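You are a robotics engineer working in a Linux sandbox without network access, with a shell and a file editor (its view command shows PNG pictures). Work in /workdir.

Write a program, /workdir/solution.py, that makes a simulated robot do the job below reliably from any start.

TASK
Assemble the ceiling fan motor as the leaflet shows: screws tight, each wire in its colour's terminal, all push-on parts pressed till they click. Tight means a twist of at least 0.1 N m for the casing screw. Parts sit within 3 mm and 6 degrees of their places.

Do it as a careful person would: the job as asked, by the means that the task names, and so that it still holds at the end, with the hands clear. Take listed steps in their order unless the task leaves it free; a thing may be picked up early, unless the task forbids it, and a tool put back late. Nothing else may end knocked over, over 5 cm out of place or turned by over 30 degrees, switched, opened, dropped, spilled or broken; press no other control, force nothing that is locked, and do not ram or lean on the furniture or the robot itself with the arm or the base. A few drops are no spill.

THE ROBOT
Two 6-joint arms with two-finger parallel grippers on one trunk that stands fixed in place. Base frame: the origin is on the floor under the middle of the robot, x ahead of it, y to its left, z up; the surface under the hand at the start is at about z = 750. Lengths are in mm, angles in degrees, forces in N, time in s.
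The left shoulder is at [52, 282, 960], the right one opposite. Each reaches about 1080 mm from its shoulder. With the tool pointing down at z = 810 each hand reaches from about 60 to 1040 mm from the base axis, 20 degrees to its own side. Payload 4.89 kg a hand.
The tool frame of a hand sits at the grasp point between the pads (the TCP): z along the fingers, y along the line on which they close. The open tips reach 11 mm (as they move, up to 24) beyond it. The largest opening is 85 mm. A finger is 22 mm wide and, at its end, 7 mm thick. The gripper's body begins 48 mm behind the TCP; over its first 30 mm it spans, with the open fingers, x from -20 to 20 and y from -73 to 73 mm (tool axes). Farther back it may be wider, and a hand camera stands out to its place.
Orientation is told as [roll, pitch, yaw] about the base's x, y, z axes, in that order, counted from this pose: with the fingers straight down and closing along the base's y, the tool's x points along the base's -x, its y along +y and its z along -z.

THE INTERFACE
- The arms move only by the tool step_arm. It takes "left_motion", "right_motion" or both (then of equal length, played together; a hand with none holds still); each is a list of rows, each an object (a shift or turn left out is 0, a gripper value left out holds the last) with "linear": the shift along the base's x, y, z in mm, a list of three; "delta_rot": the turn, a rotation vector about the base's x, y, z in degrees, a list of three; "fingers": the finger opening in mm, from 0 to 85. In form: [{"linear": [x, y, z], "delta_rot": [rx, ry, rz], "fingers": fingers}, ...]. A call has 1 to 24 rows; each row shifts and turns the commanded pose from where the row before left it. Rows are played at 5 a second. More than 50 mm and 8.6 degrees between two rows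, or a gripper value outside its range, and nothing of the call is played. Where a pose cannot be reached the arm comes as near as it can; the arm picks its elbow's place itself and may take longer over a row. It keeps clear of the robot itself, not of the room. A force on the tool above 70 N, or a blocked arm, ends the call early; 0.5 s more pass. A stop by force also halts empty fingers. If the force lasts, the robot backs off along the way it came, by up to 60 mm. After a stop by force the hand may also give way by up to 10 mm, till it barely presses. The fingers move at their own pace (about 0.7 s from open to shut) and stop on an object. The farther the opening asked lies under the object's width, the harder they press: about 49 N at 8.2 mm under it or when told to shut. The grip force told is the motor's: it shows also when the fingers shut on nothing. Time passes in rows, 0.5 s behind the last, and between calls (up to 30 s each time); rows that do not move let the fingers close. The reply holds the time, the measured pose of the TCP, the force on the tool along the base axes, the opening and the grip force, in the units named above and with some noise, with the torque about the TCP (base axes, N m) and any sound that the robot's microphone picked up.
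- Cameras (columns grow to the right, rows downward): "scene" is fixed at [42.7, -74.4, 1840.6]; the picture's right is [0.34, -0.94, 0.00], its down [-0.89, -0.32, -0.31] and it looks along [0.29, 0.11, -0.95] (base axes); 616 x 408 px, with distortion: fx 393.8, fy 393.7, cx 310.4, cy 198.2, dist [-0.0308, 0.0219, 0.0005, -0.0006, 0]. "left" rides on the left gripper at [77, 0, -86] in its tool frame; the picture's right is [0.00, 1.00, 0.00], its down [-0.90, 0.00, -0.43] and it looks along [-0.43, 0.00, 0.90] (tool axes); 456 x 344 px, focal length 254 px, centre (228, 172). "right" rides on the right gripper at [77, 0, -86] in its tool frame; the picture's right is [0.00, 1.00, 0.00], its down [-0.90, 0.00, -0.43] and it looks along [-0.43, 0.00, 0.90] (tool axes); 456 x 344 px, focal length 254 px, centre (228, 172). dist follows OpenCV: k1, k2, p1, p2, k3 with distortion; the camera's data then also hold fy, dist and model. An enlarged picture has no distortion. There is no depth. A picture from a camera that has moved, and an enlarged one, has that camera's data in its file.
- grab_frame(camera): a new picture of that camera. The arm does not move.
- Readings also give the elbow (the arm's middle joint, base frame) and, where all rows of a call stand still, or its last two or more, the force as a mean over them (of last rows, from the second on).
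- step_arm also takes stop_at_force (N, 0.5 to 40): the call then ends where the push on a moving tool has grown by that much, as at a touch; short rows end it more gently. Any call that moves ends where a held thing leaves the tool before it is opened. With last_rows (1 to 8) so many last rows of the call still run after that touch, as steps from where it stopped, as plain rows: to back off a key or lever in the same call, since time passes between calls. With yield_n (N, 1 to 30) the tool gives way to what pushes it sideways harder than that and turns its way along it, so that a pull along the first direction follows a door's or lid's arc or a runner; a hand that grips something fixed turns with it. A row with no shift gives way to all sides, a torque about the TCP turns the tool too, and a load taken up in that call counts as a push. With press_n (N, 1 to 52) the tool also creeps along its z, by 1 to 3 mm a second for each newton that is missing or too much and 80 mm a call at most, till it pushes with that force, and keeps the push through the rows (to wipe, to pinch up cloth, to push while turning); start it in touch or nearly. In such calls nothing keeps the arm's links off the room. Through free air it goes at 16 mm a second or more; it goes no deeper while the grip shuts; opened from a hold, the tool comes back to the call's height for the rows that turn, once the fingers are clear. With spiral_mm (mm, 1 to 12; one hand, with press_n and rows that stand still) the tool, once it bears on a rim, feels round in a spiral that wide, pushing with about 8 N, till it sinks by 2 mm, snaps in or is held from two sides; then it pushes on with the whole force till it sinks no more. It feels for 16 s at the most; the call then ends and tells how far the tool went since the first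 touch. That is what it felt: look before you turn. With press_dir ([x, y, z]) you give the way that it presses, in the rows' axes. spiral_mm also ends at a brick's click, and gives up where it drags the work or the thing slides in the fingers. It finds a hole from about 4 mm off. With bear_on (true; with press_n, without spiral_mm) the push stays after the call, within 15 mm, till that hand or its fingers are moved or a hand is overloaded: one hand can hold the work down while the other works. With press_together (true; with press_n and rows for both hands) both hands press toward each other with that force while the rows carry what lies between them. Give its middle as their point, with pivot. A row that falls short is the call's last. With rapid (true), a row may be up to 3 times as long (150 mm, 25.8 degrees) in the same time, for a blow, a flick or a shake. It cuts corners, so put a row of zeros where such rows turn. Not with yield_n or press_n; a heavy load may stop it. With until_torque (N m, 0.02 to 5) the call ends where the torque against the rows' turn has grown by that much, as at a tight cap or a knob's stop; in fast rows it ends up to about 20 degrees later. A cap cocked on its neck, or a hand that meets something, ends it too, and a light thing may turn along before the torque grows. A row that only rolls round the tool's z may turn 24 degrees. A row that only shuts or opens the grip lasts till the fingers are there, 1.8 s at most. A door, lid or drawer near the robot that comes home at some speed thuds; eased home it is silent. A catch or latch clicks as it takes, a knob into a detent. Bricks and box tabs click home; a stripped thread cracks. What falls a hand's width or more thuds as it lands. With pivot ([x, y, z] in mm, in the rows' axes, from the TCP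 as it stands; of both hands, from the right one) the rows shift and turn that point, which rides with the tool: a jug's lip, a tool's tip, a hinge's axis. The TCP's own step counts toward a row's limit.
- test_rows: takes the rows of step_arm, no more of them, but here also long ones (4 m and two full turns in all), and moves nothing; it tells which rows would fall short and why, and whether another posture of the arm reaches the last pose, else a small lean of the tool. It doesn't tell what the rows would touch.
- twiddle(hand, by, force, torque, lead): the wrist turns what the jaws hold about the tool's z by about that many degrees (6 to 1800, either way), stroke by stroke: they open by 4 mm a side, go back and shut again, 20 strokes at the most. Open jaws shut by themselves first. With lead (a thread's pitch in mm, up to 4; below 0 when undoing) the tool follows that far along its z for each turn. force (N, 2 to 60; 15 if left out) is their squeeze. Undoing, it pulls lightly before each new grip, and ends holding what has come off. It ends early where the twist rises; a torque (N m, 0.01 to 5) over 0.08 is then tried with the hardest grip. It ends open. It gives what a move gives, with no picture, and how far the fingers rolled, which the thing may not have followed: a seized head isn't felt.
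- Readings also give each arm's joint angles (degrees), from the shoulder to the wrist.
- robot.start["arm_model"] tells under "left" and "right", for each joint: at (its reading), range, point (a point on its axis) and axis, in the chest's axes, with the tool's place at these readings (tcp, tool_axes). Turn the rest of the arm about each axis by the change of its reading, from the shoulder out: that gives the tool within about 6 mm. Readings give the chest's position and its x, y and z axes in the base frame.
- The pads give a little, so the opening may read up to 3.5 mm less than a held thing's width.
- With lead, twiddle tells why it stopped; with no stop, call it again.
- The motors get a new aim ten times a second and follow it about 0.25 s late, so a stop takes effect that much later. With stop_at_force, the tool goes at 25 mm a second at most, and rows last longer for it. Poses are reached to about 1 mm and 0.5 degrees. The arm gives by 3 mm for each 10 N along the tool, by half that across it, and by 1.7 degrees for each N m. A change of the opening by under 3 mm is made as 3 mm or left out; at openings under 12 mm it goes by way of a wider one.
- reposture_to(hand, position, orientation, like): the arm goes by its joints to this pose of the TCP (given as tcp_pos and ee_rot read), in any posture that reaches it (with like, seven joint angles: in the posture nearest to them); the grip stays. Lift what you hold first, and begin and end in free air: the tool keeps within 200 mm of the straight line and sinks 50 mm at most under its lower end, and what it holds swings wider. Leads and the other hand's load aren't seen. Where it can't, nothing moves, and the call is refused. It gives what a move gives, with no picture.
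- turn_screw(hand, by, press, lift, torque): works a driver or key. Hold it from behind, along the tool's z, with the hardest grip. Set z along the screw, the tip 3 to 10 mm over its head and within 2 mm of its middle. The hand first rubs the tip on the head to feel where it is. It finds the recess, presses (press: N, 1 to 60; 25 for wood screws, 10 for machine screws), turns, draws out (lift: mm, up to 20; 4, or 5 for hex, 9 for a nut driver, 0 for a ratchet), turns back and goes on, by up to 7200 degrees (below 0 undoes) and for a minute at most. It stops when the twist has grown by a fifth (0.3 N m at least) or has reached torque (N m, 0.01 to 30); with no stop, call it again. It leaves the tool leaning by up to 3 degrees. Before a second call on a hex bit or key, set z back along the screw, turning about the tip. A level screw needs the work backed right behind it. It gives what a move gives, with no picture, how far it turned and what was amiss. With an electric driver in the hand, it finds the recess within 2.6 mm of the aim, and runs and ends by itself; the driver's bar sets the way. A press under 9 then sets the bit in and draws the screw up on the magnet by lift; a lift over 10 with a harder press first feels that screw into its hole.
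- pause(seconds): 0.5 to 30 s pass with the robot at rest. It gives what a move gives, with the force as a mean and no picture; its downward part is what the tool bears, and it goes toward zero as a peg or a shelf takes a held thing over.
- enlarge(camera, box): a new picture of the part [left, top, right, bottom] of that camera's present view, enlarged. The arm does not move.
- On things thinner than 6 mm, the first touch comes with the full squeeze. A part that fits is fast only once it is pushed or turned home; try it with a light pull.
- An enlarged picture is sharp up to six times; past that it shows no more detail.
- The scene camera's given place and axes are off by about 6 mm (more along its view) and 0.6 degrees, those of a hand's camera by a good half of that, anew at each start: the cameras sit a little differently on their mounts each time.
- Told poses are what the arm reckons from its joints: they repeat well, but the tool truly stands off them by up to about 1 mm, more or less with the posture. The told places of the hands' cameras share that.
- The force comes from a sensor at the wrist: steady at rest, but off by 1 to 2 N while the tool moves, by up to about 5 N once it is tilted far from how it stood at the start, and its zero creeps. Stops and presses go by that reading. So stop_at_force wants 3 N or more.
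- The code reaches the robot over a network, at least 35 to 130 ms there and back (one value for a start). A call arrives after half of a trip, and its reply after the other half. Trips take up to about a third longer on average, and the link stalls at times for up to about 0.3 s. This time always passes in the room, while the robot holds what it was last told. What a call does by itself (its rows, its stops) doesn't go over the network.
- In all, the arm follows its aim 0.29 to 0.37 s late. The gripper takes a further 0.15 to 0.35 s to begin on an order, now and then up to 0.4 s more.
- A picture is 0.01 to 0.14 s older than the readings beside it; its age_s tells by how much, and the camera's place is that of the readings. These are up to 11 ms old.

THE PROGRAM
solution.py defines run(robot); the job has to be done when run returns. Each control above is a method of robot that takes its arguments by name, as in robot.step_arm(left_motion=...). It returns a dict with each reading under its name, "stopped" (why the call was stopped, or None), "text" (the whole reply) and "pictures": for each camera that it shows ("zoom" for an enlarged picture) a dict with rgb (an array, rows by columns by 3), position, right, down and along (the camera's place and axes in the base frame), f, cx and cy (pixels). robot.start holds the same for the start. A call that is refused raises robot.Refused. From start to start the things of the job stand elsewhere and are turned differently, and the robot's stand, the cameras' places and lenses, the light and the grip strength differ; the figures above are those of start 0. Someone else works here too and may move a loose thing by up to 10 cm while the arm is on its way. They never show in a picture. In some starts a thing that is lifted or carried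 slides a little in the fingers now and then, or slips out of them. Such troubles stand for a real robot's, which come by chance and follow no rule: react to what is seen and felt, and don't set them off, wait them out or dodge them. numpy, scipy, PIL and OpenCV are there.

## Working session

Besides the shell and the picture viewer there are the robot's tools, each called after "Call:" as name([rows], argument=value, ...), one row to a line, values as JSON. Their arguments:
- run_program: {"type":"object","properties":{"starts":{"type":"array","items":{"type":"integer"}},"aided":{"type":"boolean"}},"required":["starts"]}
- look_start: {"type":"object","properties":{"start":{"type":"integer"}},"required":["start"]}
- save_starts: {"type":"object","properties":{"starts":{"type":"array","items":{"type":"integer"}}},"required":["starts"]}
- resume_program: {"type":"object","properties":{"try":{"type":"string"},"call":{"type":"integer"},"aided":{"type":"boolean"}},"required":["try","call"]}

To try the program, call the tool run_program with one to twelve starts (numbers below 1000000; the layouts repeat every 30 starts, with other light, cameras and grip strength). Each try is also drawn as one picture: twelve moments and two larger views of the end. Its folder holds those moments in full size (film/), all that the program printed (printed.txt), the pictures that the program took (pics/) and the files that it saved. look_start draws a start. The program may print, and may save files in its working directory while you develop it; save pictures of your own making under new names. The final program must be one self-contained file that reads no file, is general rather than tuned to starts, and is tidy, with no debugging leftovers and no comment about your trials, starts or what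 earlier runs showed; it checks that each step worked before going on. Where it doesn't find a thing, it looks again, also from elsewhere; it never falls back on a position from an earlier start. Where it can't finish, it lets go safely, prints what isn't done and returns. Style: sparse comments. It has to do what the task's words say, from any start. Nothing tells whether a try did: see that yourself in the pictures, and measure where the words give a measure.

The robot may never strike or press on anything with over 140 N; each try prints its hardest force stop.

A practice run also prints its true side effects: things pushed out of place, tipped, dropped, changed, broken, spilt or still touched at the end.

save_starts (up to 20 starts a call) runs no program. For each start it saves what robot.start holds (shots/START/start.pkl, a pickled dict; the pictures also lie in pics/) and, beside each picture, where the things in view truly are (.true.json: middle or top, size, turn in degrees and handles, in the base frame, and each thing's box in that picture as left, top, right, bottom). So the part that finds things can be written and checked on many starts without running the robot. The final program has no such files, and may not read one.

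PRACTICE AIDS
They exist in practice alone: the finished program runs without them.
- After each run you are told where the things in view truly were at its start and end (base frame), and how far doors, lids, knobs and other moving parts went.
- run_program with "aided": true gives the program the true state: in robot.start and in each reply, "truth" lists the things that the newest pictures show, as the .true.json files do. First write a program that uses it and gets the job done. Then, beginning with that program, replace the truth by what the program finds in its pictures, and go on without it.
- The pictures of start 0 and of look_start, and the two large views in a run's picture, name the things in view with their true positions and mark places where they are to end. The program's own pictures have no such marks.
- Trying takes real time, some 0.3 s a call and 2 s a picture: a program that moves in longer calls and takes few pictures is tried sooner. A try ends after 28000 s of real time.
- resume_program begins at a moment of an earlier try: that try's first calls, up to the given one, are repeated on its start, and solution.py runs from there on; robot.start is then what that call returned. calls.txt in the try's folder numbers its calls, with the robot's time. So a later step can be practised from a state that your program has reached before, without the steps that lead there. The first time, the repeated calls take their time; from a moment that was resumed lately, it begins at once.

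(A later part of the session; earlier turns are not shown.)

```bash
cd /workdir; for s in 0 1 2 3 4 6 8; do echo "== $s"; grep -E "TROUBLE|NOT HOME|FAILED|DONE|Traceback" runs/024_start$s/log.txt | cut -c1-200; done; echo; tail -n 45 runs/024_start6/log.txt | cut -c1-260 | head -40
```

```text
== 0
#153 t216 TROUBLE Trouble('the stator slipped out')
#258 t356 TROUBLE Trouble('the upper casing slipped out')
#588 t853 DONE
== 1
#260 t371 TROUBLE Trouble('the right arm fell short')
#262 t373 TROUBLE Trouble('the right arm fell short')
#264 t375 TROUBLE Trouble('the right arm fell short')
#266 t377 TROUBLE Trouble('the right arm fell short')
#268 t379 TROUBLE Trouble('the right arm fell short')
#270 t380 TROUBLE Trouble('the right arm fell short')
#270 t380 FAILED Stuck('the right arm fell short')
#274 t383 TROUBLE Trouble('the right arm fell short')
#276 t384 TROUBLE Trouble('the right arm fell short')
#278 t386 TROUBLE Trouble('the right arm fell short')
== 2
#512 t798 DONE
== 3
#484 t1085 TROUBLE Miss('a screw does not tighten')
#507 t1139 TROUBLE Miss('a screw does not tighten')
#532 t1196 TROUBLE Miss('a screw does not tighten')
#598 t1361 TROUBLE Miss('a screw does not tighten')
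#621 t1420 TROUBLE Miss('a screw does not tighten')
#646 t1481 TROUBLE Miss('a screw does not tighten')
#646 t1481 FAILED Stuck('a screw does not tighten')
== 4
#507 t811 DONE
== 6
#77 t127 TROUBLE Trouble('the right arm fell short')
#79 t129 TROUBLE Trouble('the right arm fell short')
#81 t131 TROUBLE Trouble('the right arm fell short')
#83 t133 TROUBLE Trouble('the right arm fell short')
#85 t135 TROUBLE Trouble('the right arm fell short')
#87 t138 TROUBLE Trouble('the right arm fell short')
#87 t138 FAILED Stuck('the right arm fell short')
#91 t140 TROUBLE Trouble('the right arm fell short')
#93 t142 TROUBLE Trouble('the right arm fell short')
#95 t144 TROUBLE Trouble('the right arm fell short')
== 8
#157 t229 TROUBLE Trouble('a finger met something beside the stator')
#184 t262 TROUBLE Trouble('a finger met something beside the stator')
#552 t861 DONE

  64 R6  f=85 p[268.0,306.4,839.6] r[-0.1,0.1,0.0] F[0.3,0.5,0.7] op85.2 g0 
#65 t110 inspect red bearing right <264.1,305.1,779.3 t0.4 b-155 y-0.0> 0.98
   truth red-sealed bearing [264,305,775] z[770,780] tilt 0 yaw -90
#66 t110 pick red bearing right <263.9,305.0,797.7 t180.0 b0 y180.0> 32 46 0.00
  67 R2  f=46 p[264.6,305.0,811.3] r[-0.1,0.1,0.0] F[-0.2,0.4,0.6] op46.5 g0 
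  68 R2  p[264.6,305.1,812.9] r[0.4,-0.2,0.0] F[0.1,0.3,0.3] op46.5 g0 
  69 R2  p[264.0,304.8,811.2] r[-0.3,0.2,0.0] F[-0.2,0.5,0.4] op46.5 g0 
  70 R7 stop_at_force=5.0 p[264.4,304.7,797.9] r[0.4,-0.2,0.0] F[0.2,0.3,0.5] op46.5 g0 
  71 R1  f=0 p[264.3,304.7,797.9] r[0.4,-0.2,0.0] F[0.1,0.1,0.3] op31.9 g48 
  72 R1  p[264.3,304.7,797.9] r[0.4,-0.2,0.0] F[0.1,0.1,0.6] op31.9 g48 
  73 R5  p[264.3,304.6,822.3] r[0.3,-0.2,0.0] F[-0.1,0.5,-1.2] op31.9 g48 
  74 L7  p[429.3,358.0,1440.4] r[-0.1,0.0,-0.2] F[-0.2,-0.1,0.2] op85.2 g0 
  76 R16  p[264.4,304.7,822.5] r[0.4,-0.2,0.0] F[0.1,0.3,-0.5] op31.9 g48 right hand out of reach, approached as far as the arm can: row 1 (row 1: the arm would meet the other arm; short by 11.0 mm and 0.0 degrees)
  77 R16  p[264.4,304.7,822.4] r[0.4,-0.2,0.0] F[0.2,0.3,-0.7] op31.9 g48 right hand out of reach, approached as far as the arm can: row 1 (row 1: the arm would meet the other arm; short by 11.0 mm and 0.0 degrees)
#77 t127 TROUBLE Trouble('the right arm fell short')
  78 R12  p[264.4,304.7,822.5] r[0.4,-0.2,0.0] F[0.0,0.4,-0.7] op31.9 g48 right hand out of reach, approached as far as the arm can: row 1 (row 1: the arm would meet the other arm; short by 18.0 mm and 0.0 degrees)
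  79 R12  p[264.4,304.7,822.5] r[0.4,-0.2,0.0] F[0.0,0.2,-0.5] op31.9 g48 right hand out of reach, approached as far as the arm can: row 1 (row 1: the arm would meet the other arm; short by 18.0 mm and 0.0 degrees)
#79 t129 TROUBLE Trouble('the right arm fell short')
  80 R12  p[264.4,304.7,822.4] r[0.4,-0.2,0.0] F[-0.1,0.5,-0.7] op31.9 g48 right hand out of reach, approached as far as the arm can: row 1 (row 1: the arm would meet the other arm; short by 18.0 mm and 0.0 degrees)
  81 R12  p[264.4,304.7,822.5] r[0.4,-0.2,0.0] F[0.2,0.5,-0.5] op31.9 g47 right hand out of reach, approached as far as the arm can: row 1 (row 1: the arm would meet the other arm; short by 18.0 mm and 0.0 degrees)
#81 t131 TROUBLE Trouble('the right arm fell short')
  82 R12  p[264.4,304.7,822.5] r[0.4,-0.2,0.0] F[0.1,0.6,-0.6] op31.9 g48 right hand out of reach, approached as far as the arm can: row 1 (row 1: the arm would meet the other arm; short by 18.0 mm and 0.0 degrees)
  83 R12  p[264.4,304.7,822.4] r[0.4,-0.2,0.0] F[0.1,0.4,-0.4] op31.9 g47 right hand out of reach, approached as far as the arm can: row 1 (row 1: the arm would meet the other arm; short by 18.0 mm and 0.0 degrees)
#83 t133 TROUBLE Trouble('the right arm fell short')
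  84 R12  p[264.4,304.7,822.5] r[0.4,-0.2,0.0] F[0.0,0.3,-0.9] op31.9 g48 right hand out of reach, approached as far as the arm can: row 1 (row 1: the arm would meet the other arm; short by 18.0 mm and 0.0 degrees)
  85 R12  p[264.4,304.7,822.4] r[0.4,-0.2,0.0] F[0.2,0.5,-0.7] op31.9 g48 right hand out of reach, approached as far as the arm can: row 1 (row 1: the arm would meet the other arm; short by 18.0 mm and 0.0 degrees)
#85 t135 TROUBLE Trouble('the right arm fell short')
  86 R12  p[264.4,304.7,822.5] r[0.4,-0.2,0.0] F[0.3,0.4,-0.3] op31.9 g48 right hand out of reach, approached as far as the arm can: row 1 (row 1: the arm would meet the other arm; short by 18.0 mm and 0.0 degrees)
  87 R12  p[264.4,304.7,822.5] r[0.4,-0.2,0.0] F[0.0,0.5,-0.5] op31.9 g48 right hand out of reach, approached as far as the arm can: row 1 (row 1: the arm would meet the other arm; short by 18.0 mm and 0.0 degrees)
#87 t138 TROUBLE Trouble('the right arm fell short')
#87 t138 FAILED Stuck('the right arm fell short')
#88 t138 view
#89 t138 view
  90 R12  p[264.4,304.7,822.5] r[0.4,-0.2,0.0] F[0.0,0.5,-0.7] op31.9 g48 right hand out of reach, approached as far as the arm can: row 1 (row 1: the arm would meet the other arm; short by 18.0 mm and 0.0 degrees)
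  91 R12  p[264.4,304.7,822.5] r[0.4,-0.2,0.0] F[0.1,0.3,-0.5] op31.9 g48 right hand out of reach, approached as far as the arm can: row 1 (row 1: the arm would meet the other arm; short by 18.0 mm and 0.0 degrees)
#91 t140 TROUBLE Trouble('the right arm fell short')
  92 R12  p[264.4,304.7,822.5] r[0.4,-0.2,0.0] F[0.1,0.3,-0.7] op31.9 g48 right hand out of reach, approached as far as the arm can: row 1 (row 1: the arm would meet the other arm; short by 18.0 mm and 0.0 degrees)
  93 R12  p[264.4,304.7,822.5] r[0.4,-0.2,0.0] F[0.2,0.4,-0.7] op31.9 g48 right hand out of reach, approached as far as the arm can: row 1 (row 1: the arm would meet the other arm; short by 18.0 mm and 0.0 degrees)
#93 t142 TROUBLE Trouble('the right arm fell short')
  94 R12  p[264.4,304.7,822.5] r[0.4,-0.2,0.0] F[0.2,0.7,-0.4] op31.9 g48 right hand out of reach, approached as far as the arm can: row 1 (row 1: the arm would meet the other arm; short by 18.0 mm and 0.0 degrees)
```

```bash
cd /workdir && awk '/STEP 10/{f=1} f' runs/024_start3/log.txt | grep -v "^   truth" | cut -c1-420 | head -90
```

```text
#406 t648 STEP 10 tightening a screw
  408 R1  p[521.2,-117.2,878.1] r[0.0,-0.1,-30.2] F[-0.5,1.5,0.2] op85.1 g0 
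  409 R15  f=85 p[544.3,-443.9,982.8] r[0.0,0.1,0.2] F[-0.2,0.9,0.3] op85.1 g0 
  411 R7  f=85 p[455.5,-443.0,948.3] r[0.0,0.1,0.2] F[0.5,0.7,0.1] op85.1 g0 
#412 t655 inspect screwdriver right <529.9,-444.4,773.0 t85.3 b-0 y-0.3> 0.72
#413 t655 pick screwdriver right <545.8,-444.4,791.2 t180.0 b0 y179.7> 24.80 36.80 0.01
  414 R6  f=37 p[546.2,-444.9,829.5] r[0.0,-0.2,-0.2] F[-0.4,0.6,0.4] op37.1 g0 
  415 R2  p[546.0,-444.9,829.5] r[0.0,-0.2,-0.7] F[0.5,0.8,0.1] op37.1 g0 
  416 R2  p[546.1,-444.6,828.5] r[0.3,0.1,-0.2] F[-0.3,0.6,0.3] op37.1 g0 
  417 R19 stop_at_force=5.0 p[545.5,-444.5,790.8] r[-0.4,0.1,-0.2] F[0.0,1.5,0.4] op37.1 g0 
  418 R1  f=0 p[545.4,-444.5,790.8] r[-0.4,0.1,-0.2] F[-0.1,1.7,0.6] op27.5 g48 
  419 R1  p[545.4,-444.5,790.8] r[-0.4,0.1,-0.2] F[-0.1,1.2,0.4] op27.5 g48 
  420 R5  p[545.6,-444.5,816.2] r[-0.4,0.1,-0.2] F[0.7,1.5,-0.6] op27.5 g48 
  421 R16  p[605.6,-330.9,927.8] r[0.1,-40.3,90.2] F[0.2,2.2,-1.0] op27.5 g47 
#422 t675 in hand screwdriver <15.3,-0.0,17.8 t94.8 b-180 y0.5> <15.7,-0.2,17.8 t94.5 b-180 y0.4> 0.74
#422 t675 handover <605.6,-331.1,904.1 t45.2 b90 y90.6> <605.5,-276.2,958.7 t134.8 b-90 y-179.9>
  423 L17  f=44 p[606.5,-231.4,1004.6] r[-45.2,-0.3,-0.2] F[0.8,1.0,0.6] op44.0 g0 
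  424 L2  p[604.5,-232.3,1002.6] r[-45.2,-0.3,-0.2] F[0.8,0.2,1.0] op44.0 g0 
  425 L2  p[605.2,-231.7,1002.4] r[-45.2,0.5,0.3] F[1.0,0.7,0.7] op44.0 g0 
  426 L24 stop_at_force=5.0 p[605.3,-265.4,968.9] r[-45.1,-0.2,0.3] F[0.7,1.0,1.3] op44.0 g0 
  427 L8 stop_at_force=5.0 p[605.7,-276.8,958.1] r[-45.1,-0.2,-0.2] F[0.3,0.6,1.5] op44.0 g0 
  428 L1  f=0 p[605.7,-276.3,958.0] r[-45.1,-0.2,-0.2] F[0.1,1.0,1.2] op29.6 g48 
  429 L1  p[605.8,-276.3,958.0] r[-45.1,-0.2,-0.2] F[0.0,0.9,1.7] op29.6 g48 
  430 R1  f=40 p[605.6,-331.2,927.9] r[0.1,-40.3,90.1] F[-0.4,2.4,-0.6] op40.0 g0 
  431 R5  p[605.0,-379.9,984.9] r[0.1,-40.3,90.1] F[0.0,2.2,0.0] op40.0 g0 
  432 R15  p[430.8,-360.4,1440.5] r[-0.1,-0.2,0.1] F[0.0,1.2,0.0] op40.0 g0 
  433 L11  p[634.6,-37.1,1102.7] r[-0.1,-0.2,0.1] F[0.5,0.3,-1.4] op29.6 g48 
  434 R24  f=85 p[634.0,-209.4,984.2] r[0.0,60.0,-90.0] F[0.4,2.5,-1.0] op84.8 g0 
  435 R1  p[633.9,-209.3,984.0] r[0.1,60.0,-89.8] F[0.6,2.4,-1.2] op84.8 g0 
  436 L2  p[634.7,-37.3,1102.3] r[-0.1,-0.2,0.1] F[0.6,-0.1,-1.4] op29.6 g48 
  438 L7  p[635.2,-37.3,1102.1] r[-0.1,-0.3,110.2] F[0.2,0.3,-0.7] op29.6 g48 
  440 L12  p[635.1,-37.3,1101.9] r[-0.1,-0.2,-109.9] F[0.2,0.2,-1.5] op29.6 g48 
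  442 R14  p[604.6,-369.4,1072.6] r[0.2,0.0,-0.1] F[-0.3,0.7,-0.1] op84.8 g0 
  443 R10  p[430.0,-360.1,1438.5] r[0.0,-0.2,-0.2] F[1.1,0.8,0.4] op84.8 g0 
#443 t723 bit [0.2,-1.0,178.9] [0.3,-2.1,179.4] 0.48
  444 L8  p[653.0,-39.7,1021.1] r[0.1,-0.2,-75.3] F[0.5,0.7,-1.0] op29.1 g48 
  446 L21  p[649.5,-39.4,1020.6] r[0.0,0.2,75.0] F[0.6,0.6,-1.1] op29.1 g48 
#447 t730 head [651.3,-39.7,806.1] <650.1,-40.7,807.4 t0.1 b123 y0.0> 0.40
  448 L13  p[650.7,-38.4,994.2] r[-0.1,0.2,0.3] F[0.4,0.9,-0.6] op29.1 g48 
#449 t734 aimed [0.3,0.2,-1.4]
  450 Lturn_screw by=3600 press=10 lift=4 torque=0.22 p[649.4,-39.6,985.4] r[0.3,-0.2,-155.2] F[0.4,-0.1,-1.3]T[0.0,0.05,-0.02] op29.1 g48 turned: 867.0
  451 Lturn_screw by=3600 press=10 lift=4 torque=0.22 p[650.1,-38.9,983.1] r[0.2,-0.6,-139.4] F[0.6,-0.1,-0.8]T[-0.01,0.08,-0.02] op29.1 g48 turned: 729.0
  452 Lturn_screw by=3600 press=10 lift=4 torque=0.22 p[649.9,-40.8,976.2] r[0.2,-0.5,-50.4] F[0.2,0.2,0.9]T[-0.03,0.01,-0.02] op29.1 g48 turned: 643.0 stopped: the twist has grown
#452 t881 driven the twist has grown [649.5,-42.7,796.8]
  453 L4  p[649.9,-40.7,1001.2] r[0.1,-0.5,-50.4] F[0.0,0.2,-1.0] op29.1 g48 
  454 L7  p[653.1,-40.3,1017.4] r[-0.1,-0.1,-74.9] F[0.2,0.7,-1.2] op29.1 g48 
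  456 L21  p[647.1,-40.0,1017.5] r[0.1,0.2,74.8] F[0.1,0.3,-1.3] op29.1 g47 
#457 t890 head [650.1,-40.7,803.4] <650.4,-41.4,800.2 t0.1 b-102 y0.0> 0.61
#457 t890 STEP 11 tightening a screw
  458 L11  p[633.9,-36.9,1102.1] r[0.0,-0.1,0.0] F[-0.2,0.2,-1.6] op29.1 g48 
  459 R24  f=85 p[633.4,-209.7,983.1] r[-0.3,60.0,-89.9] F[0.6,2.2,-0.3] op84.8 g0 
  460 R1  p[633.4,-209.8,983.2] r[-0.2,60.0,-89.8] F[0.6,1.9,-0.5] op84.8 g0 
  461 L2  p[634.0,-36.9,1102.2] r[0.0,-0.1,0.1] F[0.4,0.4,-1.7] op29.1 g48 
  463 L7  p[633.9,-37.5,1102.3] r[0.0,-0.2,110.0] F[0.4,0.0,-1.2] op29.1 g48 
  465 L12  p[635.1,-36.7,1102.4] r[-0.2,-0.2,-109.6] F[0.6,0.4,-0.8] op29.1 g48 
  467 R14  p[604.2,-369.2,1073.1] r[0.3,0.3,0.3] F[-0.3,0.5,-0.2] op84.8 g0 
  468 R10  p[429.5,-360.2,1440.2] r[0.1,-0.4,0.0] F[0.1,0.7,-0.9] op84.8 g0 
#468 t912 bit [0.3,-2.1,179.4] [0.9,-0.2,178.9] 0.51
  469 L9  p[519.4,33.2,1019.9] r[0.3,0.3,-75.3] F[0.7,0.5,-0.9] op29.1 g48 
  471 L21  p[520.6,37.1,1019.8] r[-0.3,-0.4,75.0] F[0.3,-0.3,-1.0] op29.1 g48 
#472 t920 head [520.6,35.2,806.1] <520.3,35.0,808.4 t0.0 b-134 y0.0> 0.49
  473 L13  p[523.2,34.7,994.0] r[0.5,0.1,0.1] F[0.4,0.0,-0.8] op29.1 g48 
  474 L2  p[520.9,33.6,992.7] r[0.5,0.1,0.1] F[0.0,0.2,-1.0] op29.1 g48 
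  475 L2  p[521.4,33.1,993.3] r[0.5,0.1,0.1] F[-0.1,0.4,-1.0] op29.1 g48 
#476 t926 aimed [0.1,0.5,-0.0]
  477 Lturn_screw by=3600 press=10 lift=4 torque=0.22 p[520.5,34.1,985.3] r[-0.4,-0.4,-157.0] F[0.1,-0.1,-1.6]T[-0.01,0.0,-0.01] op29.1 g48 turned: 917.0
  478 Lturn_screw by=3600 press=10 lift=4 torque=0.22 p[521.2,34.3,982.1] r[-0.5,-0.5,-137.1] F[0.3,0.5,-1.0]T[-0.09,0.03,-0.02] op29.1 g48 turned: 911.0
  479 Lturn_screw by=3600 press=10 lift=4 torque=0.22 p[522.0,33.2,976.1] r[0.3,-0.1,-3.9] F[0.4,0.6,0.8]T[-0.07,0.0,-0.16] op29.1 g48 turned: 414.0 stopped: the twist has grown
#479 t1076 driven the twist has grown [521.4,34.0,797.2]
  480 L4  p[522.2,33.1,1000.9] r[0.3,0.0,-3.5] F[0.4,-0.1,-1.2] op29.1 g47 
  481 L12  p[520.0,34.1,1017.7] r[0.1,-0.1,-75.0] F[0.1,0.2,-1.0] op29.1 g48 
  483 L21  p[520.2,35.6,1018.3] r[0.0,0.0,74.8] F[0.1,0.5,-0.8] op29.1 g48 
#484 t1085 head [520.3,35.0,804.4] <520.1,34.3,802.1 t0.1 b171 y0.0> 0.62
#484 t1085 TROUBLE Miss('a screw does not tighten')
  485 L11  p[634.9,-38.7,1101.5] r[0.1,-0.1,0.1] F[-0.1,0.4,-1.7] op29.1 g48 
  486 R24  f=85 p[633.2,-209.0,983.4] r[-0.6,60.2,-90.7] F[0.0,2.2,-1.0] op84.8 g0 
  487 R1  p[633.1,-209.3,983.5] r[-0.4,60.2,-90.5] F[0.1,2.5,-1.3] op84.8 g0 
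  488 L2  p[635.3,-38.6,1101.4] r[0.1,-0.1,0.2] F[0.2,0.6,-0.9] op29.1 g48 
  490 L7  p[635.3,-38.7,1101.1] r[-0.2,0.0,109.8] F[0.6,0.3,-0.9] op29.1 g47 
  492 L12  p[635.4,-37.5,1101.1] r[-0.1,0.0,-109.6] F[-0.6,0.9,-1.3] op29.1 g48 
  494 R14  p[604.3,-369.0,1072.8] r[0.0,-0.2,0.0] F[1.2,0.6,-0.3] op85.1 g0 
  495 R10  p[429.3,-360.5,1439.7] r[-0.2,-0.4,0.0] F[0.5,1.1,-0.2] op84.8 g0 
#495 t1108 bit [0.9,-0.2,178.9] [1.5,0.5,178.3] 0.53
  496 L9  p[520.7,32.1,1016.2] r[-0.1,0.2,-75.1] F[0.2,-0.3,-0.8] op29.1 g48 
  498 L21  p[521.0,36.3,1015.6] r[0.3,0.0,75.1] F[0.0,-0.3,-0.8] op29.1 g48 
#499 t1116 head [520.1,34.3,802.1] <520.3,34.6,802.6 t0.1 b-159 y-0.0> 0.60
  500 L13  p[521.7,34.5,988.2] r[-0.2,-0.1,0.3] F[0.2,0.0,-0.1] op29.1 g48 
#501 t1119 aimed [-0.3,0.2,-1.2]
  502 Lturn_screw by=3600 press=10 lift=4 torque=0.22 p[521.2,33.2,976.0] r[0.2,-0.1,-17.6] F[0.2,0.4,0.0]T[-0.06,0.01,0.0] op29.6 g48 turned: 3.0 stopped: the twist has grown
#502 t1130 driven the twist has grown [520.4,34.6,797.7]
```

```bash
cd /workdir && awk '/STEP 10/{f=1} f' runs/024_start3/log.txt | grep -E "^#|truth|turn_screw" | cut -c1-220 | head -90; cat dev/vv.py; sed -n '/^def pin_down/,/^def [a-z_]*(/p' dev/core.py dev/parts.py; grep -n "SCREW_HEAD" -A12 dev/parts.py | head -60
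```

```text
#406 t648 STEP 10 tightening a screw
#412 t655 inspect screwdriver right <529.9,-444.4,773.0 t85.3 b-0 y-0.3> 0.72
#413 t655 pick screwdriver right <545.8,-444.4,791.2 t180.0 b0 y179.7> 24.80 36.80 0.01
#422 t675 in hand screwdriver <15.3,-0.0,17.8 t94.8 b-180 y0.5> <15.7,-0.2,17.8 t94.5 b-180 y0.4> 0.74
#422 t675 handover <605.6,-331.1,904.1 t45.2 b90 y90.6> <605.5,-276.2,958.7 t134.8 b-90 y-179.9>
#443 t723 bit [0.2,-1.0,178.9] [0.3,-2.1,179.4] 0.48
#447 t730 head [651.3,-39.7,806.1] <650.1,-40.7,807.4 t0.1 b123 y0.0> 0.40
   truth casing screw [520,35,796] z[786,806] tilt 0 yaw 26
   truth casing screw [651,-41,796] z[786,806] tilt 0 yaw -107
   truth casing screw [520,-116,796] z[786,806] tilt 0 yaw -39
#449 t734 aimed [0.3,0.2,-1.4]
  450 Lturn_screw by=3600 press=10 lift=4 torque=0.22 p[649.4,-39.6,985.4] r[0.3,-0.2,-155.2] F[0.4,-0.1,-1.3]T[0.0,0.05,-0.02] op29.1 g48 turned: 867.0
  451 Lturn_screw by=3600 press=10 lift=4 torque=0.22 p[650.1,-38.9,983.1] r[0.2,-0.6,-139.4] F[0.6,-0.1,-0.8]T[-0.01,0.08,-0.02] op29.1 g48 turned: 729.0
  452 Lturn_screw by=3600 press=10 lift=4 torque=0.22 p[649.9,-40.8,976.2] r[0.2,-0.5,-50.4] F[0.2,0.2,0.9]T[-0.03,0.01,-0.02] op29.1 g48 turned: 643.0 stopped: the twist has grown
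#452 t881 driven the twist has grown [649.5,-42.7,796.8]
#457 t890 head [650.1,-40.7,803.4] <650.4,-41.4,800.2 t0.1 b-102 y0.0> 0.61
   truth casing screw [520,35,796] z[786,806] tilt 0 yaw 26
   truth casing screw [651,-41,790] z[780,800] tilt 0 yaw -132
   truth casing screw [520,-116,796] z[786,806] tilt 0 yaw -39
#457 t890 STEP 11 tightening a screw
#468 t912 bit [0.3,-2.1,179.4] [0.9,-0.2,178.9] 0.51
#472 t920 head [520.6,35.2,806.1] <520.3,35.0,808.4 t0.0 b-134 y0.0> 0.49
   truth casing screw [520,35,796] z[786,806] tilt 0 yaw 26
   truth casing screw [651,-41,790] z[780,800] tilt 0 yaw -132
   truth casing screw [520,-116,796] z[786,806] tilt 0 yaw -39
#476 t926 aimed [0.1,0.5,-0.0]
  477 Lturn_screw by=3600 press=10 lift=4 torque=0.22 p[520.5,34.1,985.3] r[-0.4,-0.4,-157.0] F[0.1,-0.1,-1.6]T[-0.01,0.0,-0.01] op29.1 g48 turned: 917.0
  478 Lturn_screw by=3600 press=10 lift=4 torque=0.22 p[521.2,34.3,982.1] r[-0.5,-0.5,-137.1] F[0.3,0.5,-1.0]T[-0.09,0.03,-0.02] op29.1 g48 turned: 911.0
  479 Lturn_screw by=3600 press=10 lift=4 torque=0.22 p[522.0,33.2,976.1] r[0.3,-0.1,-3.9] F[0.4,0.6,0.8]T[-0.07,0.0,-0.16] op29.1 g48 turned: 414.0 stopped: the twist has grown
#479 t1076 driven the twist has grown [521.4,34.0,797.2]
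#484 t1085 head [520.3,35.0,804.4] <520.1,34.3,802.1 t0.1 b171 y0.0> 0.62
   truth casing screw [520,34,790] z[780,800] tilt 0 yaw 2
   truth casing screw [651,-41,790] z[780,800] tilt 0 yaw -132
   truth casing screw [520,-116,796] z[786,806] tilt 0 yaw -39
#484 t1085 TROUBLE Miss('a screw does not tighten')
#495 t1108 bit [0.9,-0.2,178.9] [1.5,0.5,178.3] 0.53
#499 t1116 head [520.1,34.3,802.1] <520.3,34.6,802.6 t0.1 b-159 y-0.0> 0.60
   truth casing screw [520,34,790] z[780,800] tilt 0 yaw 2
   truth casing screw [651,-41,790] z[780,800] tilt 0 yaw -132
   truth casing screw [520,-116,796] z[786,806] tilt 0 yaw -39
#501 t1119 aimed [-0.3,0.2,-1.2]
  502 Lturn_screw by=3600 press=10 lift=4 torque=0.22 p[521.2,33.2,976.0] r[0.2,-0.1,-17.6] F[0.2,0.4,0.0]T[-0.06,0.01,0.0] op29.6 g48 turned: 3.0 stopped: the twist has grown
#502 t1130 driven the twist has grown [520.4,34.6,797.7]
#507 t1139 head [520.3,34.6,798.6] <520.0,34.4,802.4 t0.1 b74 y0.0> 0.50
   truth casing screw [521,34,790] z[780,800] tilt 0 yaw -10
   truth casing screw [651,-41,790] z[780,800] tilt 0 yaw -132
   truth casing screw [520,-116,796] z[786,806] tilt 0 yaw -39
#507 t1139 TROUBLE Miss('a screw does not tighten')
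#518 t1162 bit [1.5,0.5,178.3] [1.5,0.2,178.2] 0.53
#522 t1169 head [520.0,34.4,802.4] <520.1,34.4,802.0 t0.1 b171 y0.0> 0.60
   truth casing screw [521,34,790] z[780,800] tilt 0 yaw -10
   truth casing screw [651,-41,790] z[780,800] tilt 0 yaw -132
   truth casing screw [520,-116,796] z[786,806] tilt 0 yaw -39
#526 t1175 aimed [0.3,-0.3,-0.1]
  527 Lturn_screw by=3600 press=10 lift=4 torque=0.22 p[521.4,33.2,976.0] r[0.2,-0.1,-25.7] F[0.3,0.3,0.4]T[-0.05,0.0,-0.02] op29.6 g48 turned: 3.0 stopped: the twist has grown
#527 t1186 driven the twist has grown [520.7,34.5,797.8]
#532 t1196 head [520.1,34.4,798.0] <520.3,34.5,801.7 t0.1 b163 y0.0> 0.63
   truth casing screw [521,34,790] z[780,800] tilt 0 yaw -18
   truth casing screw [651,-41,790] z[780,800] tilt 0 yaw -132
   truth casing screw [520,-116,796] z[786,806] tilt 0 yaw -39
#532 t1196 TROUBLE Miss('a screw does not tighten')
#534 t1200 in hand screwdriver <0.6,0.1,76.2 t179.5 b-172 y106.6> <1.2,0.2,76.7 t179.3 b-144 y163.2> 0.71
#534 t1200 handover <604.5,-331.5,904.5 t44.9 b90 y91.2> <604.9,-331.1,928.7 t139.6 b92 y93.7>
#554 t1248 inspect screwdriver left <601.3,220.6,773.9 t86.1 b-90 y-89.4> 0.68
#555 t1248 pick screwdriver left <601.4,204.6,791.9 t180.0 b0 y90.4> 24.80 36.80 2.99
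#564 t1269 in hand screwdriver <16.1,-0.3,18.4 t94.1 b180 y-0.3> <16.2,-0.3,18.3 t94.1 b180 y-0.2> 0.81
#564 t1269 handover <605.2,-187.8,917.8 t44.9 b-90 y-90.4> <605.3,-242.4,972.7 t135.1 b90 y-179.6>
#585 t1315 bit [0.3,0.9,179.7] [-0.1,1.0,179.2] 0.59
#589 t1323 head [520.3,34.5,801.7] <520.6,34.3,802.9 t0.2 b128 y0.0> 0.63
   truth casing screw [521,34,790] z[780,800] tilt 0 yaw -18
   truth casing screw [651,-41,790] z[780,800] tilt 0 yaw -132
   truth casing screw [520,-116,796] z[786,806] tilt 0 yaw -39
#592 t1327 aimed [0.2,0.1,0.3]
  593 Rturn_screw by=3600 press=10 lift=4 torque=0.22 p[521.5,35.3,976.4] r[-0.2,0.5,54.7] F[-0.7,0.9,0.4]T[-0.1,-0.14,0.01] op29.6 g48 turned: 3.0 stopped: the twist has grown
#593 t1352 driven the twist has grown [520.2,34.5,797.2]
#598 t1361 head [520.6,34.3,798.9] <520.5,34.7,803.0 t0.1 b110 y-0.0> 0.51
   truth casing screw [521,34,790] z[780,800] tilt 0 yaw -27
   truth casing screw [651,-41,790] z[780,800] tilt 0 yaw -132
   truth casing screw [520,-116,796] z[786,806] tilt 0 yaw -39
#598 t1361 TROUBLE Miss('a screw does not tighten')
#609 t1384 bit [-0.1,1.0,179.2] [-0.2,0.7,179.4] 0.59
#613 t1391 head [520.5,34.7,803.0] <520.5,34.5,802.7 t0.1 b104 y-0.0> 0.57
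   truth casing screw [521,34,790] z[780,800] tilt 0 yaw -27
   truth casing screw [651,-41,790] z[780,800] tilt 0 yaw -132
   truth casing screw [520,-116,796] z[786,806] tilt 0 yaw -39
#615 t1395 aimed [0.2,-0.2,-1.5]
  616 Rturn_screw by=3600 press=10 lift=4 torque=0.22 p[521.9,35.5,976.5] r[-0.1,0.6,45.2] F[0.1,0.2,0.6]T[-0.01,-0.04,0.02] op29.6 g48 turned: 3.0 stopped: the twist has grown
#616 t1411 driven the twist has grown [520.2,34.8,797.2]
#621 t1420 head [520.5,34.5,798.7] <520.5,34.5,802.6 t0.1 b106 y0.0> 0.61
   truth casing screw [521,34,790] z[780,800] tilt 0 yaw -36
import sys,glob
from PIL import Image
# vv.py RUN_START first last [cols scale]
r,s=sys.argv[1].split('_'); d=f'/workdir/runs/{int(r):03d}_start{s}'
fs=[f for f in sorted(glob.glob(d+'/v*.jpg')) if int(sys.argv[2])<=int(f.split('/')[-1][1:5])<=int(sys.argv[3])]
cols=int(sys.argv[4]) if len(sys.argv)>4 else 4; sc=float(sys.argv[5]) if len(sys.argv)>5 else 1
ims=[Image.open(f) for f in fs]; w,h=int(457*sc),int(345*sc)
M=Image.new('RGB',(w*cols,h*((len(ims)+cols-1)//cols)))
for k,i in enumerate(ims): M.paste(i.resize((w,h),Image.LANCZOS),((k%cols)*w,(k//cols)*h))
M.save('/workdir/m.png'); print(len(ims))
def pin_down(part, guess, views, radius=5.0, play=2.0):
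    """The part's pose from two views and a guess that is good to radius (mm) and play (degrees); and the fit's quality."""
    spin = play if part.period or guess.tilt > 5 else 0.01
    start = Pose(crossing(part, guess, views, radius)[0], guess.axes)
    return fit_pose(part.shape, start, views, (2, 2, 3, play, play, spin), part.reaches(2.0, 1.2, 0.7, 0.5))


def likeness(part, pose, views):
59:SCREW_HEAD = Part("screw head", turned((3.6, 0), (5.46, -1.8), (5.46, -5), step=0.4), 5.5, foot=5)
60-BIT = Part("bit", turned((3, 15.5), (3, 4), (0.7, 0), step=0.5), 3, top=15.5, colour="black", flesh=line([0, 0, 3], [0, 0, 13]))
61-SEAT = Part("bearing seat", rims((19.0, 0), (17.1, 0)), 19)
62-CASING_RIM = Part(
63-    "casing rim", joined(rims((95.65, 19)), thrice(rim(7, 19, 20, at=(BOLT_CIRCLE, 0)), rim(2.65, 19, 12, at=(BOLT_CIRCLE, 0)))),
64-    96, top=19, foot=11, period=120)
65-LOWER_CASING = replace(CASING_RIM, name="lower casing", shape=joined(CASING_RIM.shape, SEAT.shape, rims((75.2, 3), (64.6, -1))))
66-RED_BEARING = Part("red bearing", rims((15.55, 0), (13.47, 0), (8.68, 0), (6.6, 0), (5.9, -0.75)), 16, foot=10,
67-                   colour="red", flesh=rim(11, 0, 12), width=32, depth=5)
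68-BLUE_BEARING = Part("blue bearing", rims((17.05, 0), (15, 0), (11.07, 0), (9, 0), (8.3, -0.8)), 17.5, foot=11,
69-                    colour="blue", flesh=rim(13, 0, 12), width=35, depth=5)
70-ROTOR = Part("rotor", rims((72.15, 0), (64.6, 0), (74.35, -4), (62.4, -3.5)), 74.4, foot=20.5,
71-             colour="grey", flesh=rim(68.5, 0, 24), width=12.4, depth=16)
```

```bash
cd /workdir && python3 - <<'E'
import cv2,numpy as np
r='runs/024_start3/'
fs=['v0447_0','v0447_1','v0449_0','v0457_0','v0457_1','v0476_0','v0484_0','v0484_1','v0499_0']
ims=[cv2.imread(r+f+'.jpg') for f in fs]
cv2.imwrite('m.png',np.vstack([np.hstack(ims[i:i+3]) for i in (0,3,6)]))
E
```

```text
(no output)
```

View /workdir/m.png

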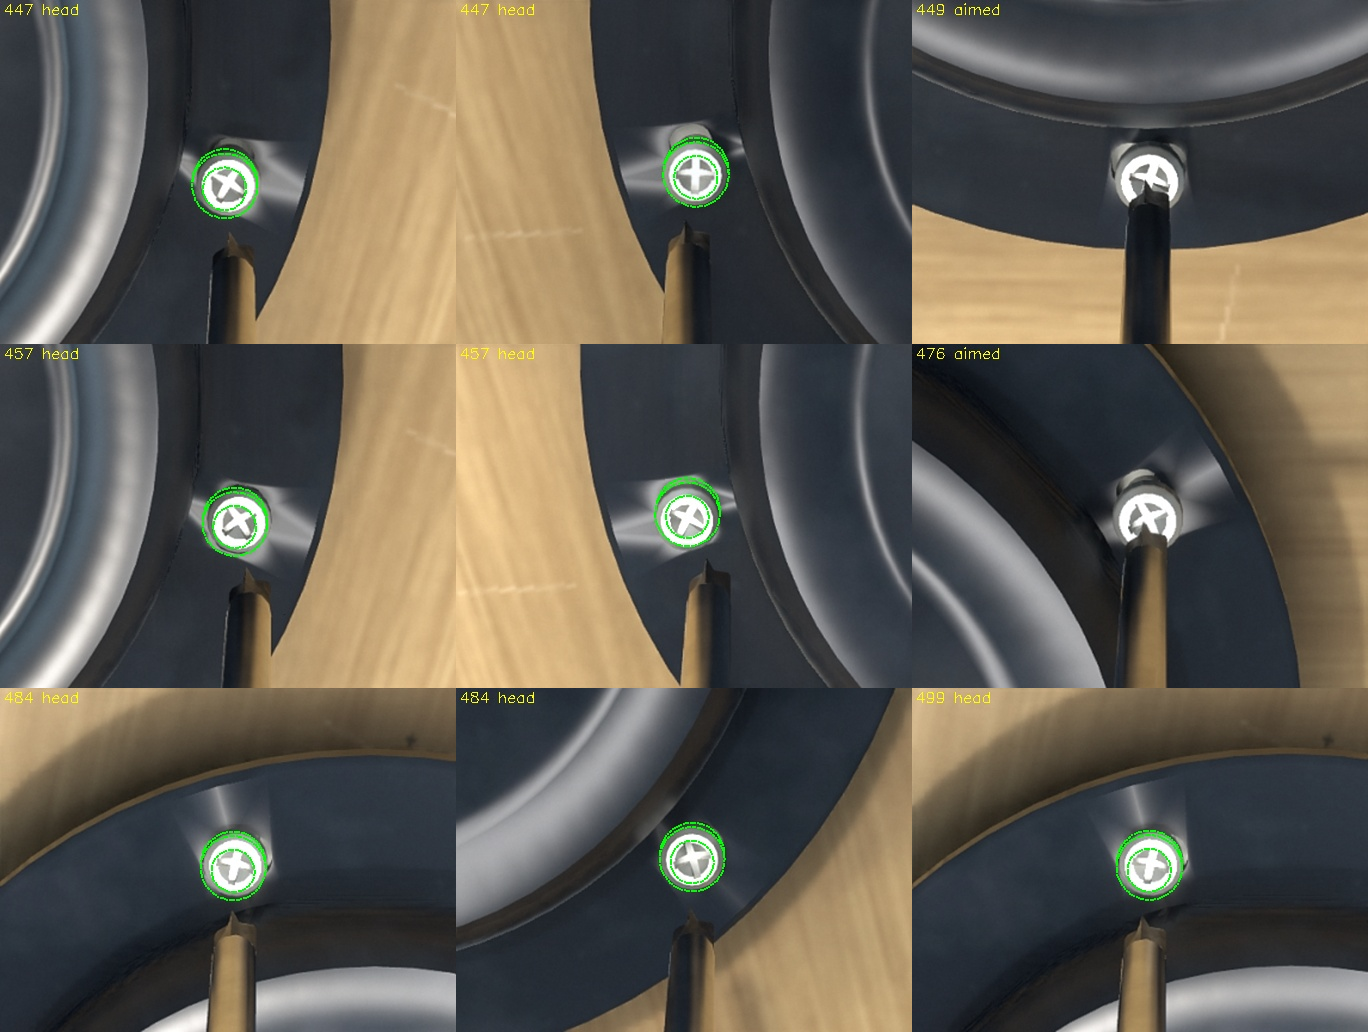

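```bash
cd /workdir && cat dev/ll.sh; dev/ll.sh 024_0 128 190 230 | grep -v "test " | head -90
```

```text
#!/bin/bash
# ll.sh RUN_START first last [width]: log slice
d=$(printf "/workdir/runs/%03d_start%s" ${1%_*} ${1#*_})
awk -v a=$2 -v b=$3 '{n=$1; sub("#","",n); if (n ~ /^[0-9]+$/) cur=n+0; if (cur>=a && cur<=b) print}' $d/log.txt | grep -v CHECKPOINT | cut -c1-${4:-170}awk: fatal: cannot open file `/workdir/runs/020_start0/log.txt' for reading: No such file or directory
```

```bash
cd /workdir && dev/ll.sh 024_8 143 215 230 | grep -E "^#|truth|stop_at" | head -50; echo; dev/ll.sh 024_0 236 285 230 | grep -E "^#|truth|heard|left the|slip" | head -50
```

```text
awk: fatal: cannot open file `/workdir/runs/020_start8/log.txt' for reading: No such file or directory
awk: fatal: cannot open file `/workdir/runs/020_start0/log.txt' for reading: No such file or directory
```

```bash
cd /workdir && dev/ll.sh 24_0 128 185 230 | grep -v "test " | head -80
```

```text
  128 R1  p[497.7,50.9,838.0] r[0.5,0.4,30.5] F[-0.9,0.2,-0.3] op20.1 g0 
  129 R8  f=85 p[493.9,110.0,923.9] r[-0.1,-0.2,-0.3] F[-0.6,-0.3,-0.2] op85.2 g0 
  131 R6  f=85 p[426.0,109.3,899.2] r[-0.2,0.2,0.2] F[-0.9,0.1,0.4] op85.2 g0 
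#132 t188 measure rotor <463.8,109.7,795.9 t0.0 b0 y0.1> <463.3,109.3,795.8 t0.7 b154 y0.1> 0.79
   truth fan rotor [463,109,785] z[774,795] tilt 0 yaw -60
#132 t188 STEP 3 stator
  134 R7  f=85 p[531.6,110.8,862.4] r[-0.1,-0.2,0.2] F[-1.0,-0.2,0.2] op85.2 g0 
  136 R6  f=85 p[466.9,109.2,845.1] r[0.4,0.0,-0.3] F[-1.1,0.3,0.3] op85.2 g0 
#137 t192 measure red bearing <463.4,109.8,778.2 t0.0 b0 y0.1> <463.7,109.9,777.5 t0.3 b145 y0.1> 0.95
   truth red-sealed bearing [464,110,772] z[767,777] tilt 0 yaw -90
  139 R1  p[466.6,109.1,863.0] r[0.4,-0.1,-0.3] F[-0.7,-0.3,-0.5] op85.2 g0 
  140 R13  f=85 p[362.3,-109.3,1019.6] r[0.0,0.1,-0.3] F[-0.8,0.5,0.1] op85.2 g0 
  142 R7  f=85 p[277.0,-109.3,987.5] r[0.0,0.1,0.2] F[-0.4,-0.3,0.3] op85.2 g0 
#143 t199 inspect stator right <338.7,-105.4,792.1 t0.3 b178 y-0.0> 0.71
   truth wound stator [339,-105,828] z[768,889] tilt 0 yaw -177
#144 t199 pick stator right <338.3,-105.4,869.1 t180.0 b0 y180.0> 16 30 0.00
  145 R4  f=30 p[338.5,-105.6,922.1] r[0.0,0.2,0.2] F[-0.6,-0.3,0.3] op29.4 g0 
  146 R24 stop_at_force=5.0 p[338.9,-105.3,873.7] r[-0.3,-0.3,-0.2] F[-0.5,0.2,0.5] op29.4 g0 
  147 R3 stop_at_force=5.0 p[338.9,-105.4,868.1] r[-0.3,-0.3,-0.2] F[-1.0,0.2,0.1] op29.4 g0 
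  148 R1  f=0 p[338.9,-105.2,868.1] r[-0.2,-0.3,-0.2] F[-1.7,0.6,1.3] op16.1 g49 
  149 R1  p[338.9,-105.3,868.1] r[-0.2,-0.3,-0.3] F[-1.3,0.1,0.0] op16.1 g49 
  150 R5  p[338.3,-105.7,893.6] r[-0.3,-0.3,-0.2] F[-0.8,0.4,-11.3] op16.1 g48 
  152 R12  p[417.4,30.0,905.0] r[-0.3,-0.1,-0.2] F[-1.1,-0.1,0.0] op0.0 g39 stopped in row 7 (right hand): the held thing left the tool; the commanded pose is now the measured one
  153 R3  p[417.4,30.2,905.0] r[-0.3,-0.1,-0.2] F[-0.9,-0.5,-0.1] op0.0 g39 
#153 t216 TROUBLE Trouble('the stator slipped out')
  155 R8  f=85 p[531.6,110.0,862.0] r[0.1,0.0,-0.2] F[-0.6,-0.2,0.4] op85.2 g0 
  157 R6  f=85 p[466.2,109.8,846.1] r[0.1,0.0,0.2] F[-0.5,-0.1,0.3] op85.2 g0 
#158 t220 measure red bearing <463.4,109.8,778.2 t0.0 b0 y0.1> <463.7,109.8,777.9 t0.3 b-0 y0.1> 0.95
   truth red-sealed bearing [464,110,772] z[767,777] tilt 0 yaw -90
  160 R1  p[467.0,109.8,867.7] r[0.1,0.0,0.2] F[-0.4,0.1,-0.7] op85.2 g0 
  161 R9  f=85 p[432.9,29.7,977.9] r[0.1,0.0,0.2] F[-1.0,0.6,-0.4] op85.2 g0 
  163 R7  f=85 p[348.2,30.0,943.9] r[-0.4,-0.1,-0.3] F[-0.5,0.2,0.5] op85.2 g0 
#164 t226 inspect stator right <418.2,0.9,761.5 t11.5 b-118 y-120.7> 0.05
   truth wound stator [385,-31,825] z[751,898] tilt 10 yaw -177
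  165 R7  f=85 p[470.8,30.6,1041.6] r[0.3,13.9,0.0] F[-1.0,-0.6,-0.5] op85.2 g0 
#168 t229 spot stator (([-81.0,-146.0] 0.48))
  170 R7  f=85 p[403.0,-31.3,1019.6] r[0.0,0.3,-0.1] F[-0.7,0.5,0.1] op85.2 g0 
  172 R7  f=85 p[317.1,-31.0,988.0] r[-0.4,0.1,0.4] F[-0.8,0.2,0.0] op85.2 g0 
#173 t234 inspect stator right <382.7,-37.0,788.9 t9.4 b65 y88.1> 0.70
   truth wound stator [385,-31,825] z[751,898] tilt 10 yaw -177
#174 t234 pick stator right <388.0,-25.6,864.9 t170.6 b-115 y160.0> 16 30 3.86
  175 R5  f=30 p[392.6,-17.7,920.2] r[-9.4,-1.1,-30.2] F[-1.4,-0.5,0.4] op30.4 g0 
  176 R2  p[391.9,-17.6,916.2] r[-9.0,-0.8,-29.7] F[-1.5,0.1,0.0] op30.4 g0 
  177 R2  p[391.1,-17.6,916.3] r[-9.5,-0.9,-30.1] F[-1.0,0.1,-0.2] op30.4 g0 
  178 R24 stop_at_force=5.0 p[389.1,-24.4,871.1] r[-9.5,-0.8,-30.1] F[-1.1,0.0,0.2] op30.4 g0 
  179 R3 stop_at_force=5.0 p[389.3,-25.8,865.7] r[-9.3,-0.5,-29.7] F[-1.4,-0.3,-0.1] op30.4 g0 
  180 R1  f=0 p[389.4,-25.6,865.7] r[-9.3,-0.5,-29.7] F[-0.3,0.9,-0.2] op15.5 g49 
  181 R1  p[389.4,-25.6,865.7] r[-9.3,-0.5,-29.7] F[-0.6,1.3,0.0] op15.5 g49 
  182 R5  p[389.2,-25.6,890.4] r[-9.1,-0.5,-29.7] F[-0.7,-0.2,-11.9] op15.5 g48 
  184 R9  p[464.3,110.4,905.3] r[-0.4,0.4,-0.2] F[-0.8,-0.3,-11.6] op15.5 g49 
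#185 t252 in hand stator <0.7,-0.4,78.0 t179.7 b15 y147.1> <0.8,-0.1,77.7 t179.5 b-9 y100.6> 0.68
   truth wound stator [463,110,864] z[802,925] tilt 1 yaw -147
```

```bash
cd /workdir && dev/ll.sh 24_8 143 215 230 | grep -E "^#|truth|stop_at" | head -50; echo; dev/ll.sh 24_0 236 285 230 | grep -E "^#|truth|heard|left the|slip" | head -50
```

```text
#146 t213 spot stator (([-110.0,-203.0] 0.46))
#151 t219 inspect stator right <354.2,-195.0,792.8 t8.6 b4 y15.5> 0.46
   truth wound stator [354,-195,828] z[768,889] tilt 0 yaw -70
#152 t219 pick stator right <365.7,-194.2,869.0 t171.4 b-176 y98.7> 16 30 5.27
  156 R24 stop_at_force=5.0 p[370.9,-193.9,909.4] r[-8.2,-0.5,-90.3] F[0.3,0.3,0.5] op30.1 g0 TOUCH
#157 t229 TROUBLE Trouble('a finger met something beside the stator')
#163 t236 measure red bearing <463.8,9.8,776.6 t0.0 b0 y0.3> <464.8,9.9,776.1 t0.8 b108 y0.3> 0.96
   truth red-sealed bearing [464,10,772] z[767,777] tilt 0 yaw -90
#169 t243 inspect stator right <354.6,-195.1,790.6 t0.2 b87 y-0.0> 0.45
   truth wound stator [354,-195,828] z[768,889] tilt 0 yaw -70
#173 t246 spot stator (([-111.0,-205.0] 0.45))
#178 t252 inspect stator right <354.3,-195.0,792.0 t8.4 b5 y15.3> 0.45
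   truth wound stator [354,-195,828] z[768,889] tilt 0 yaw -70
#179 t252 pick stator right <365.5,-194.0,868.2 t171.6 b-175 y100.5> 16 30 5.67
  183 R24 stop_at_force=5.0 p[370.8,-193.1,909.3] r[-8.8,-0.8,-89.7] F[0.2,0.1,0.6] op30.1 g0 TOUCH
#184 t262 TROUBLE Trouble('a finger met something beside the stator')
#190 t270 measure red bearing <463.8,9.8,776.6 t0.0 b0 y0.3> <464.9,10.0,775.6 t1.0 b157 y0.3> 0.95
   truth red-sealed bearing [464,10,772] z[767,777] tilt 0 yaw -90
#196 t278 inspect stator right <354.8,-195.0,790.2 t0.1 b105 y-0.0> 0.46
   truth wound stator [354,-195,828] z[768,889] tilt 0 yaw -70
#197 t278 pick stator right <354.7,-194.8,867.3 t180.0 b0 y180.0> 16 30 0.00
  201 R24 stop_at_force=5.0 p[354.6,-193.9,871.2] r[0.1,0.3,0.1] F[0.1,-0.1,-0.2] op30.1 g0 
  202 R3 stop_at_force=5.0 p[354.9,-193.8,865.2] r[0.1,0.3,0.1] F[0.2,0.0,0.3] op30.1 g0 
#208 t298 in hand stator <1.0,-0.5,76.1 t179.8 b140 y-80.3> <0.7,-0.6,75.3 t179.8 b80 y159.6> 0.72
   truth wound stator [465,11,864] z[803,925] tilt 0 yaw -70
  210 R20 stop_at_force=8 p[465.3,10.8,864.9] r[-0.1,0.5,0.0] F[-0.8,-0.3,-4.0] op16.1 g50 
#210 t304 insert False -0.13 [465.7,10.4,866.2]
#210 t304 let go -0.13 0

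#241 t329 measure shaft <463.5,109.8,890.0 t0.0 b0 y0.1> <463.5,110.0,889.7 t1.3 b-6 y0.1> 0.74
   truth wound stator [464,110,829] z[768,889] tilt 0 yaw -147
#247 t340 inspect upper casing left <512.0,459.1,766.7 t0.1 b142 y13.0> 0.85
   truth upper fan casing [512,459,784] z[762,805] tilt 0 yaw 163
#248 t340 pick upper casing left <512.0,459.1,820.1 t180.0 b0 y180.0> 43.50 57.50 0.00
  257 L16  p[502.0,384.6,862.9] r[0.0,-0.3,-2.5] F[0.4,0.2,-0.7] op0.0 g12 stopped in row 4 (left hand): the held thing left the tool; the commanded pose is now the measured one
#258 t356 TROUBLE Trouble('the upper casing slipped out')
#264 t363 measure casing rim <463.8,109.8,774.2 t0.0 b0 y0.1> <464.0,110.1,773.3 t0.4 b-26 y0.0> 0.76
   truth lower fan casing [464,110,777] z[762,793] tilt 0 yaw -90
#270 t368 measure shaft <463.5,110.0,890.0 t0.0 b0 y0.0> <463.9,110.1,889.4 t0.6 b112 y0.0> 0.82
   truth wound stator [464,110,829] z[768,889] tilt 0 yaw -147
#276 t374 inspect upper casing left <497.0,411.0,744.5 t0.1 b164 y22.5> 0.21
   truth upper fan casing [512,454,784] z[762,805] tilt 0 yaw 166
#280 t378 spot upper casing (([50.0,344.0] 0.68))
#285 t384 inspect upper casing left <512.0,454.0,766.5 t0.1 b149 y15.6> 0.85
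   truth upper fan casing [512,454,784] z[762,805] tilt 0 yaw 166
```

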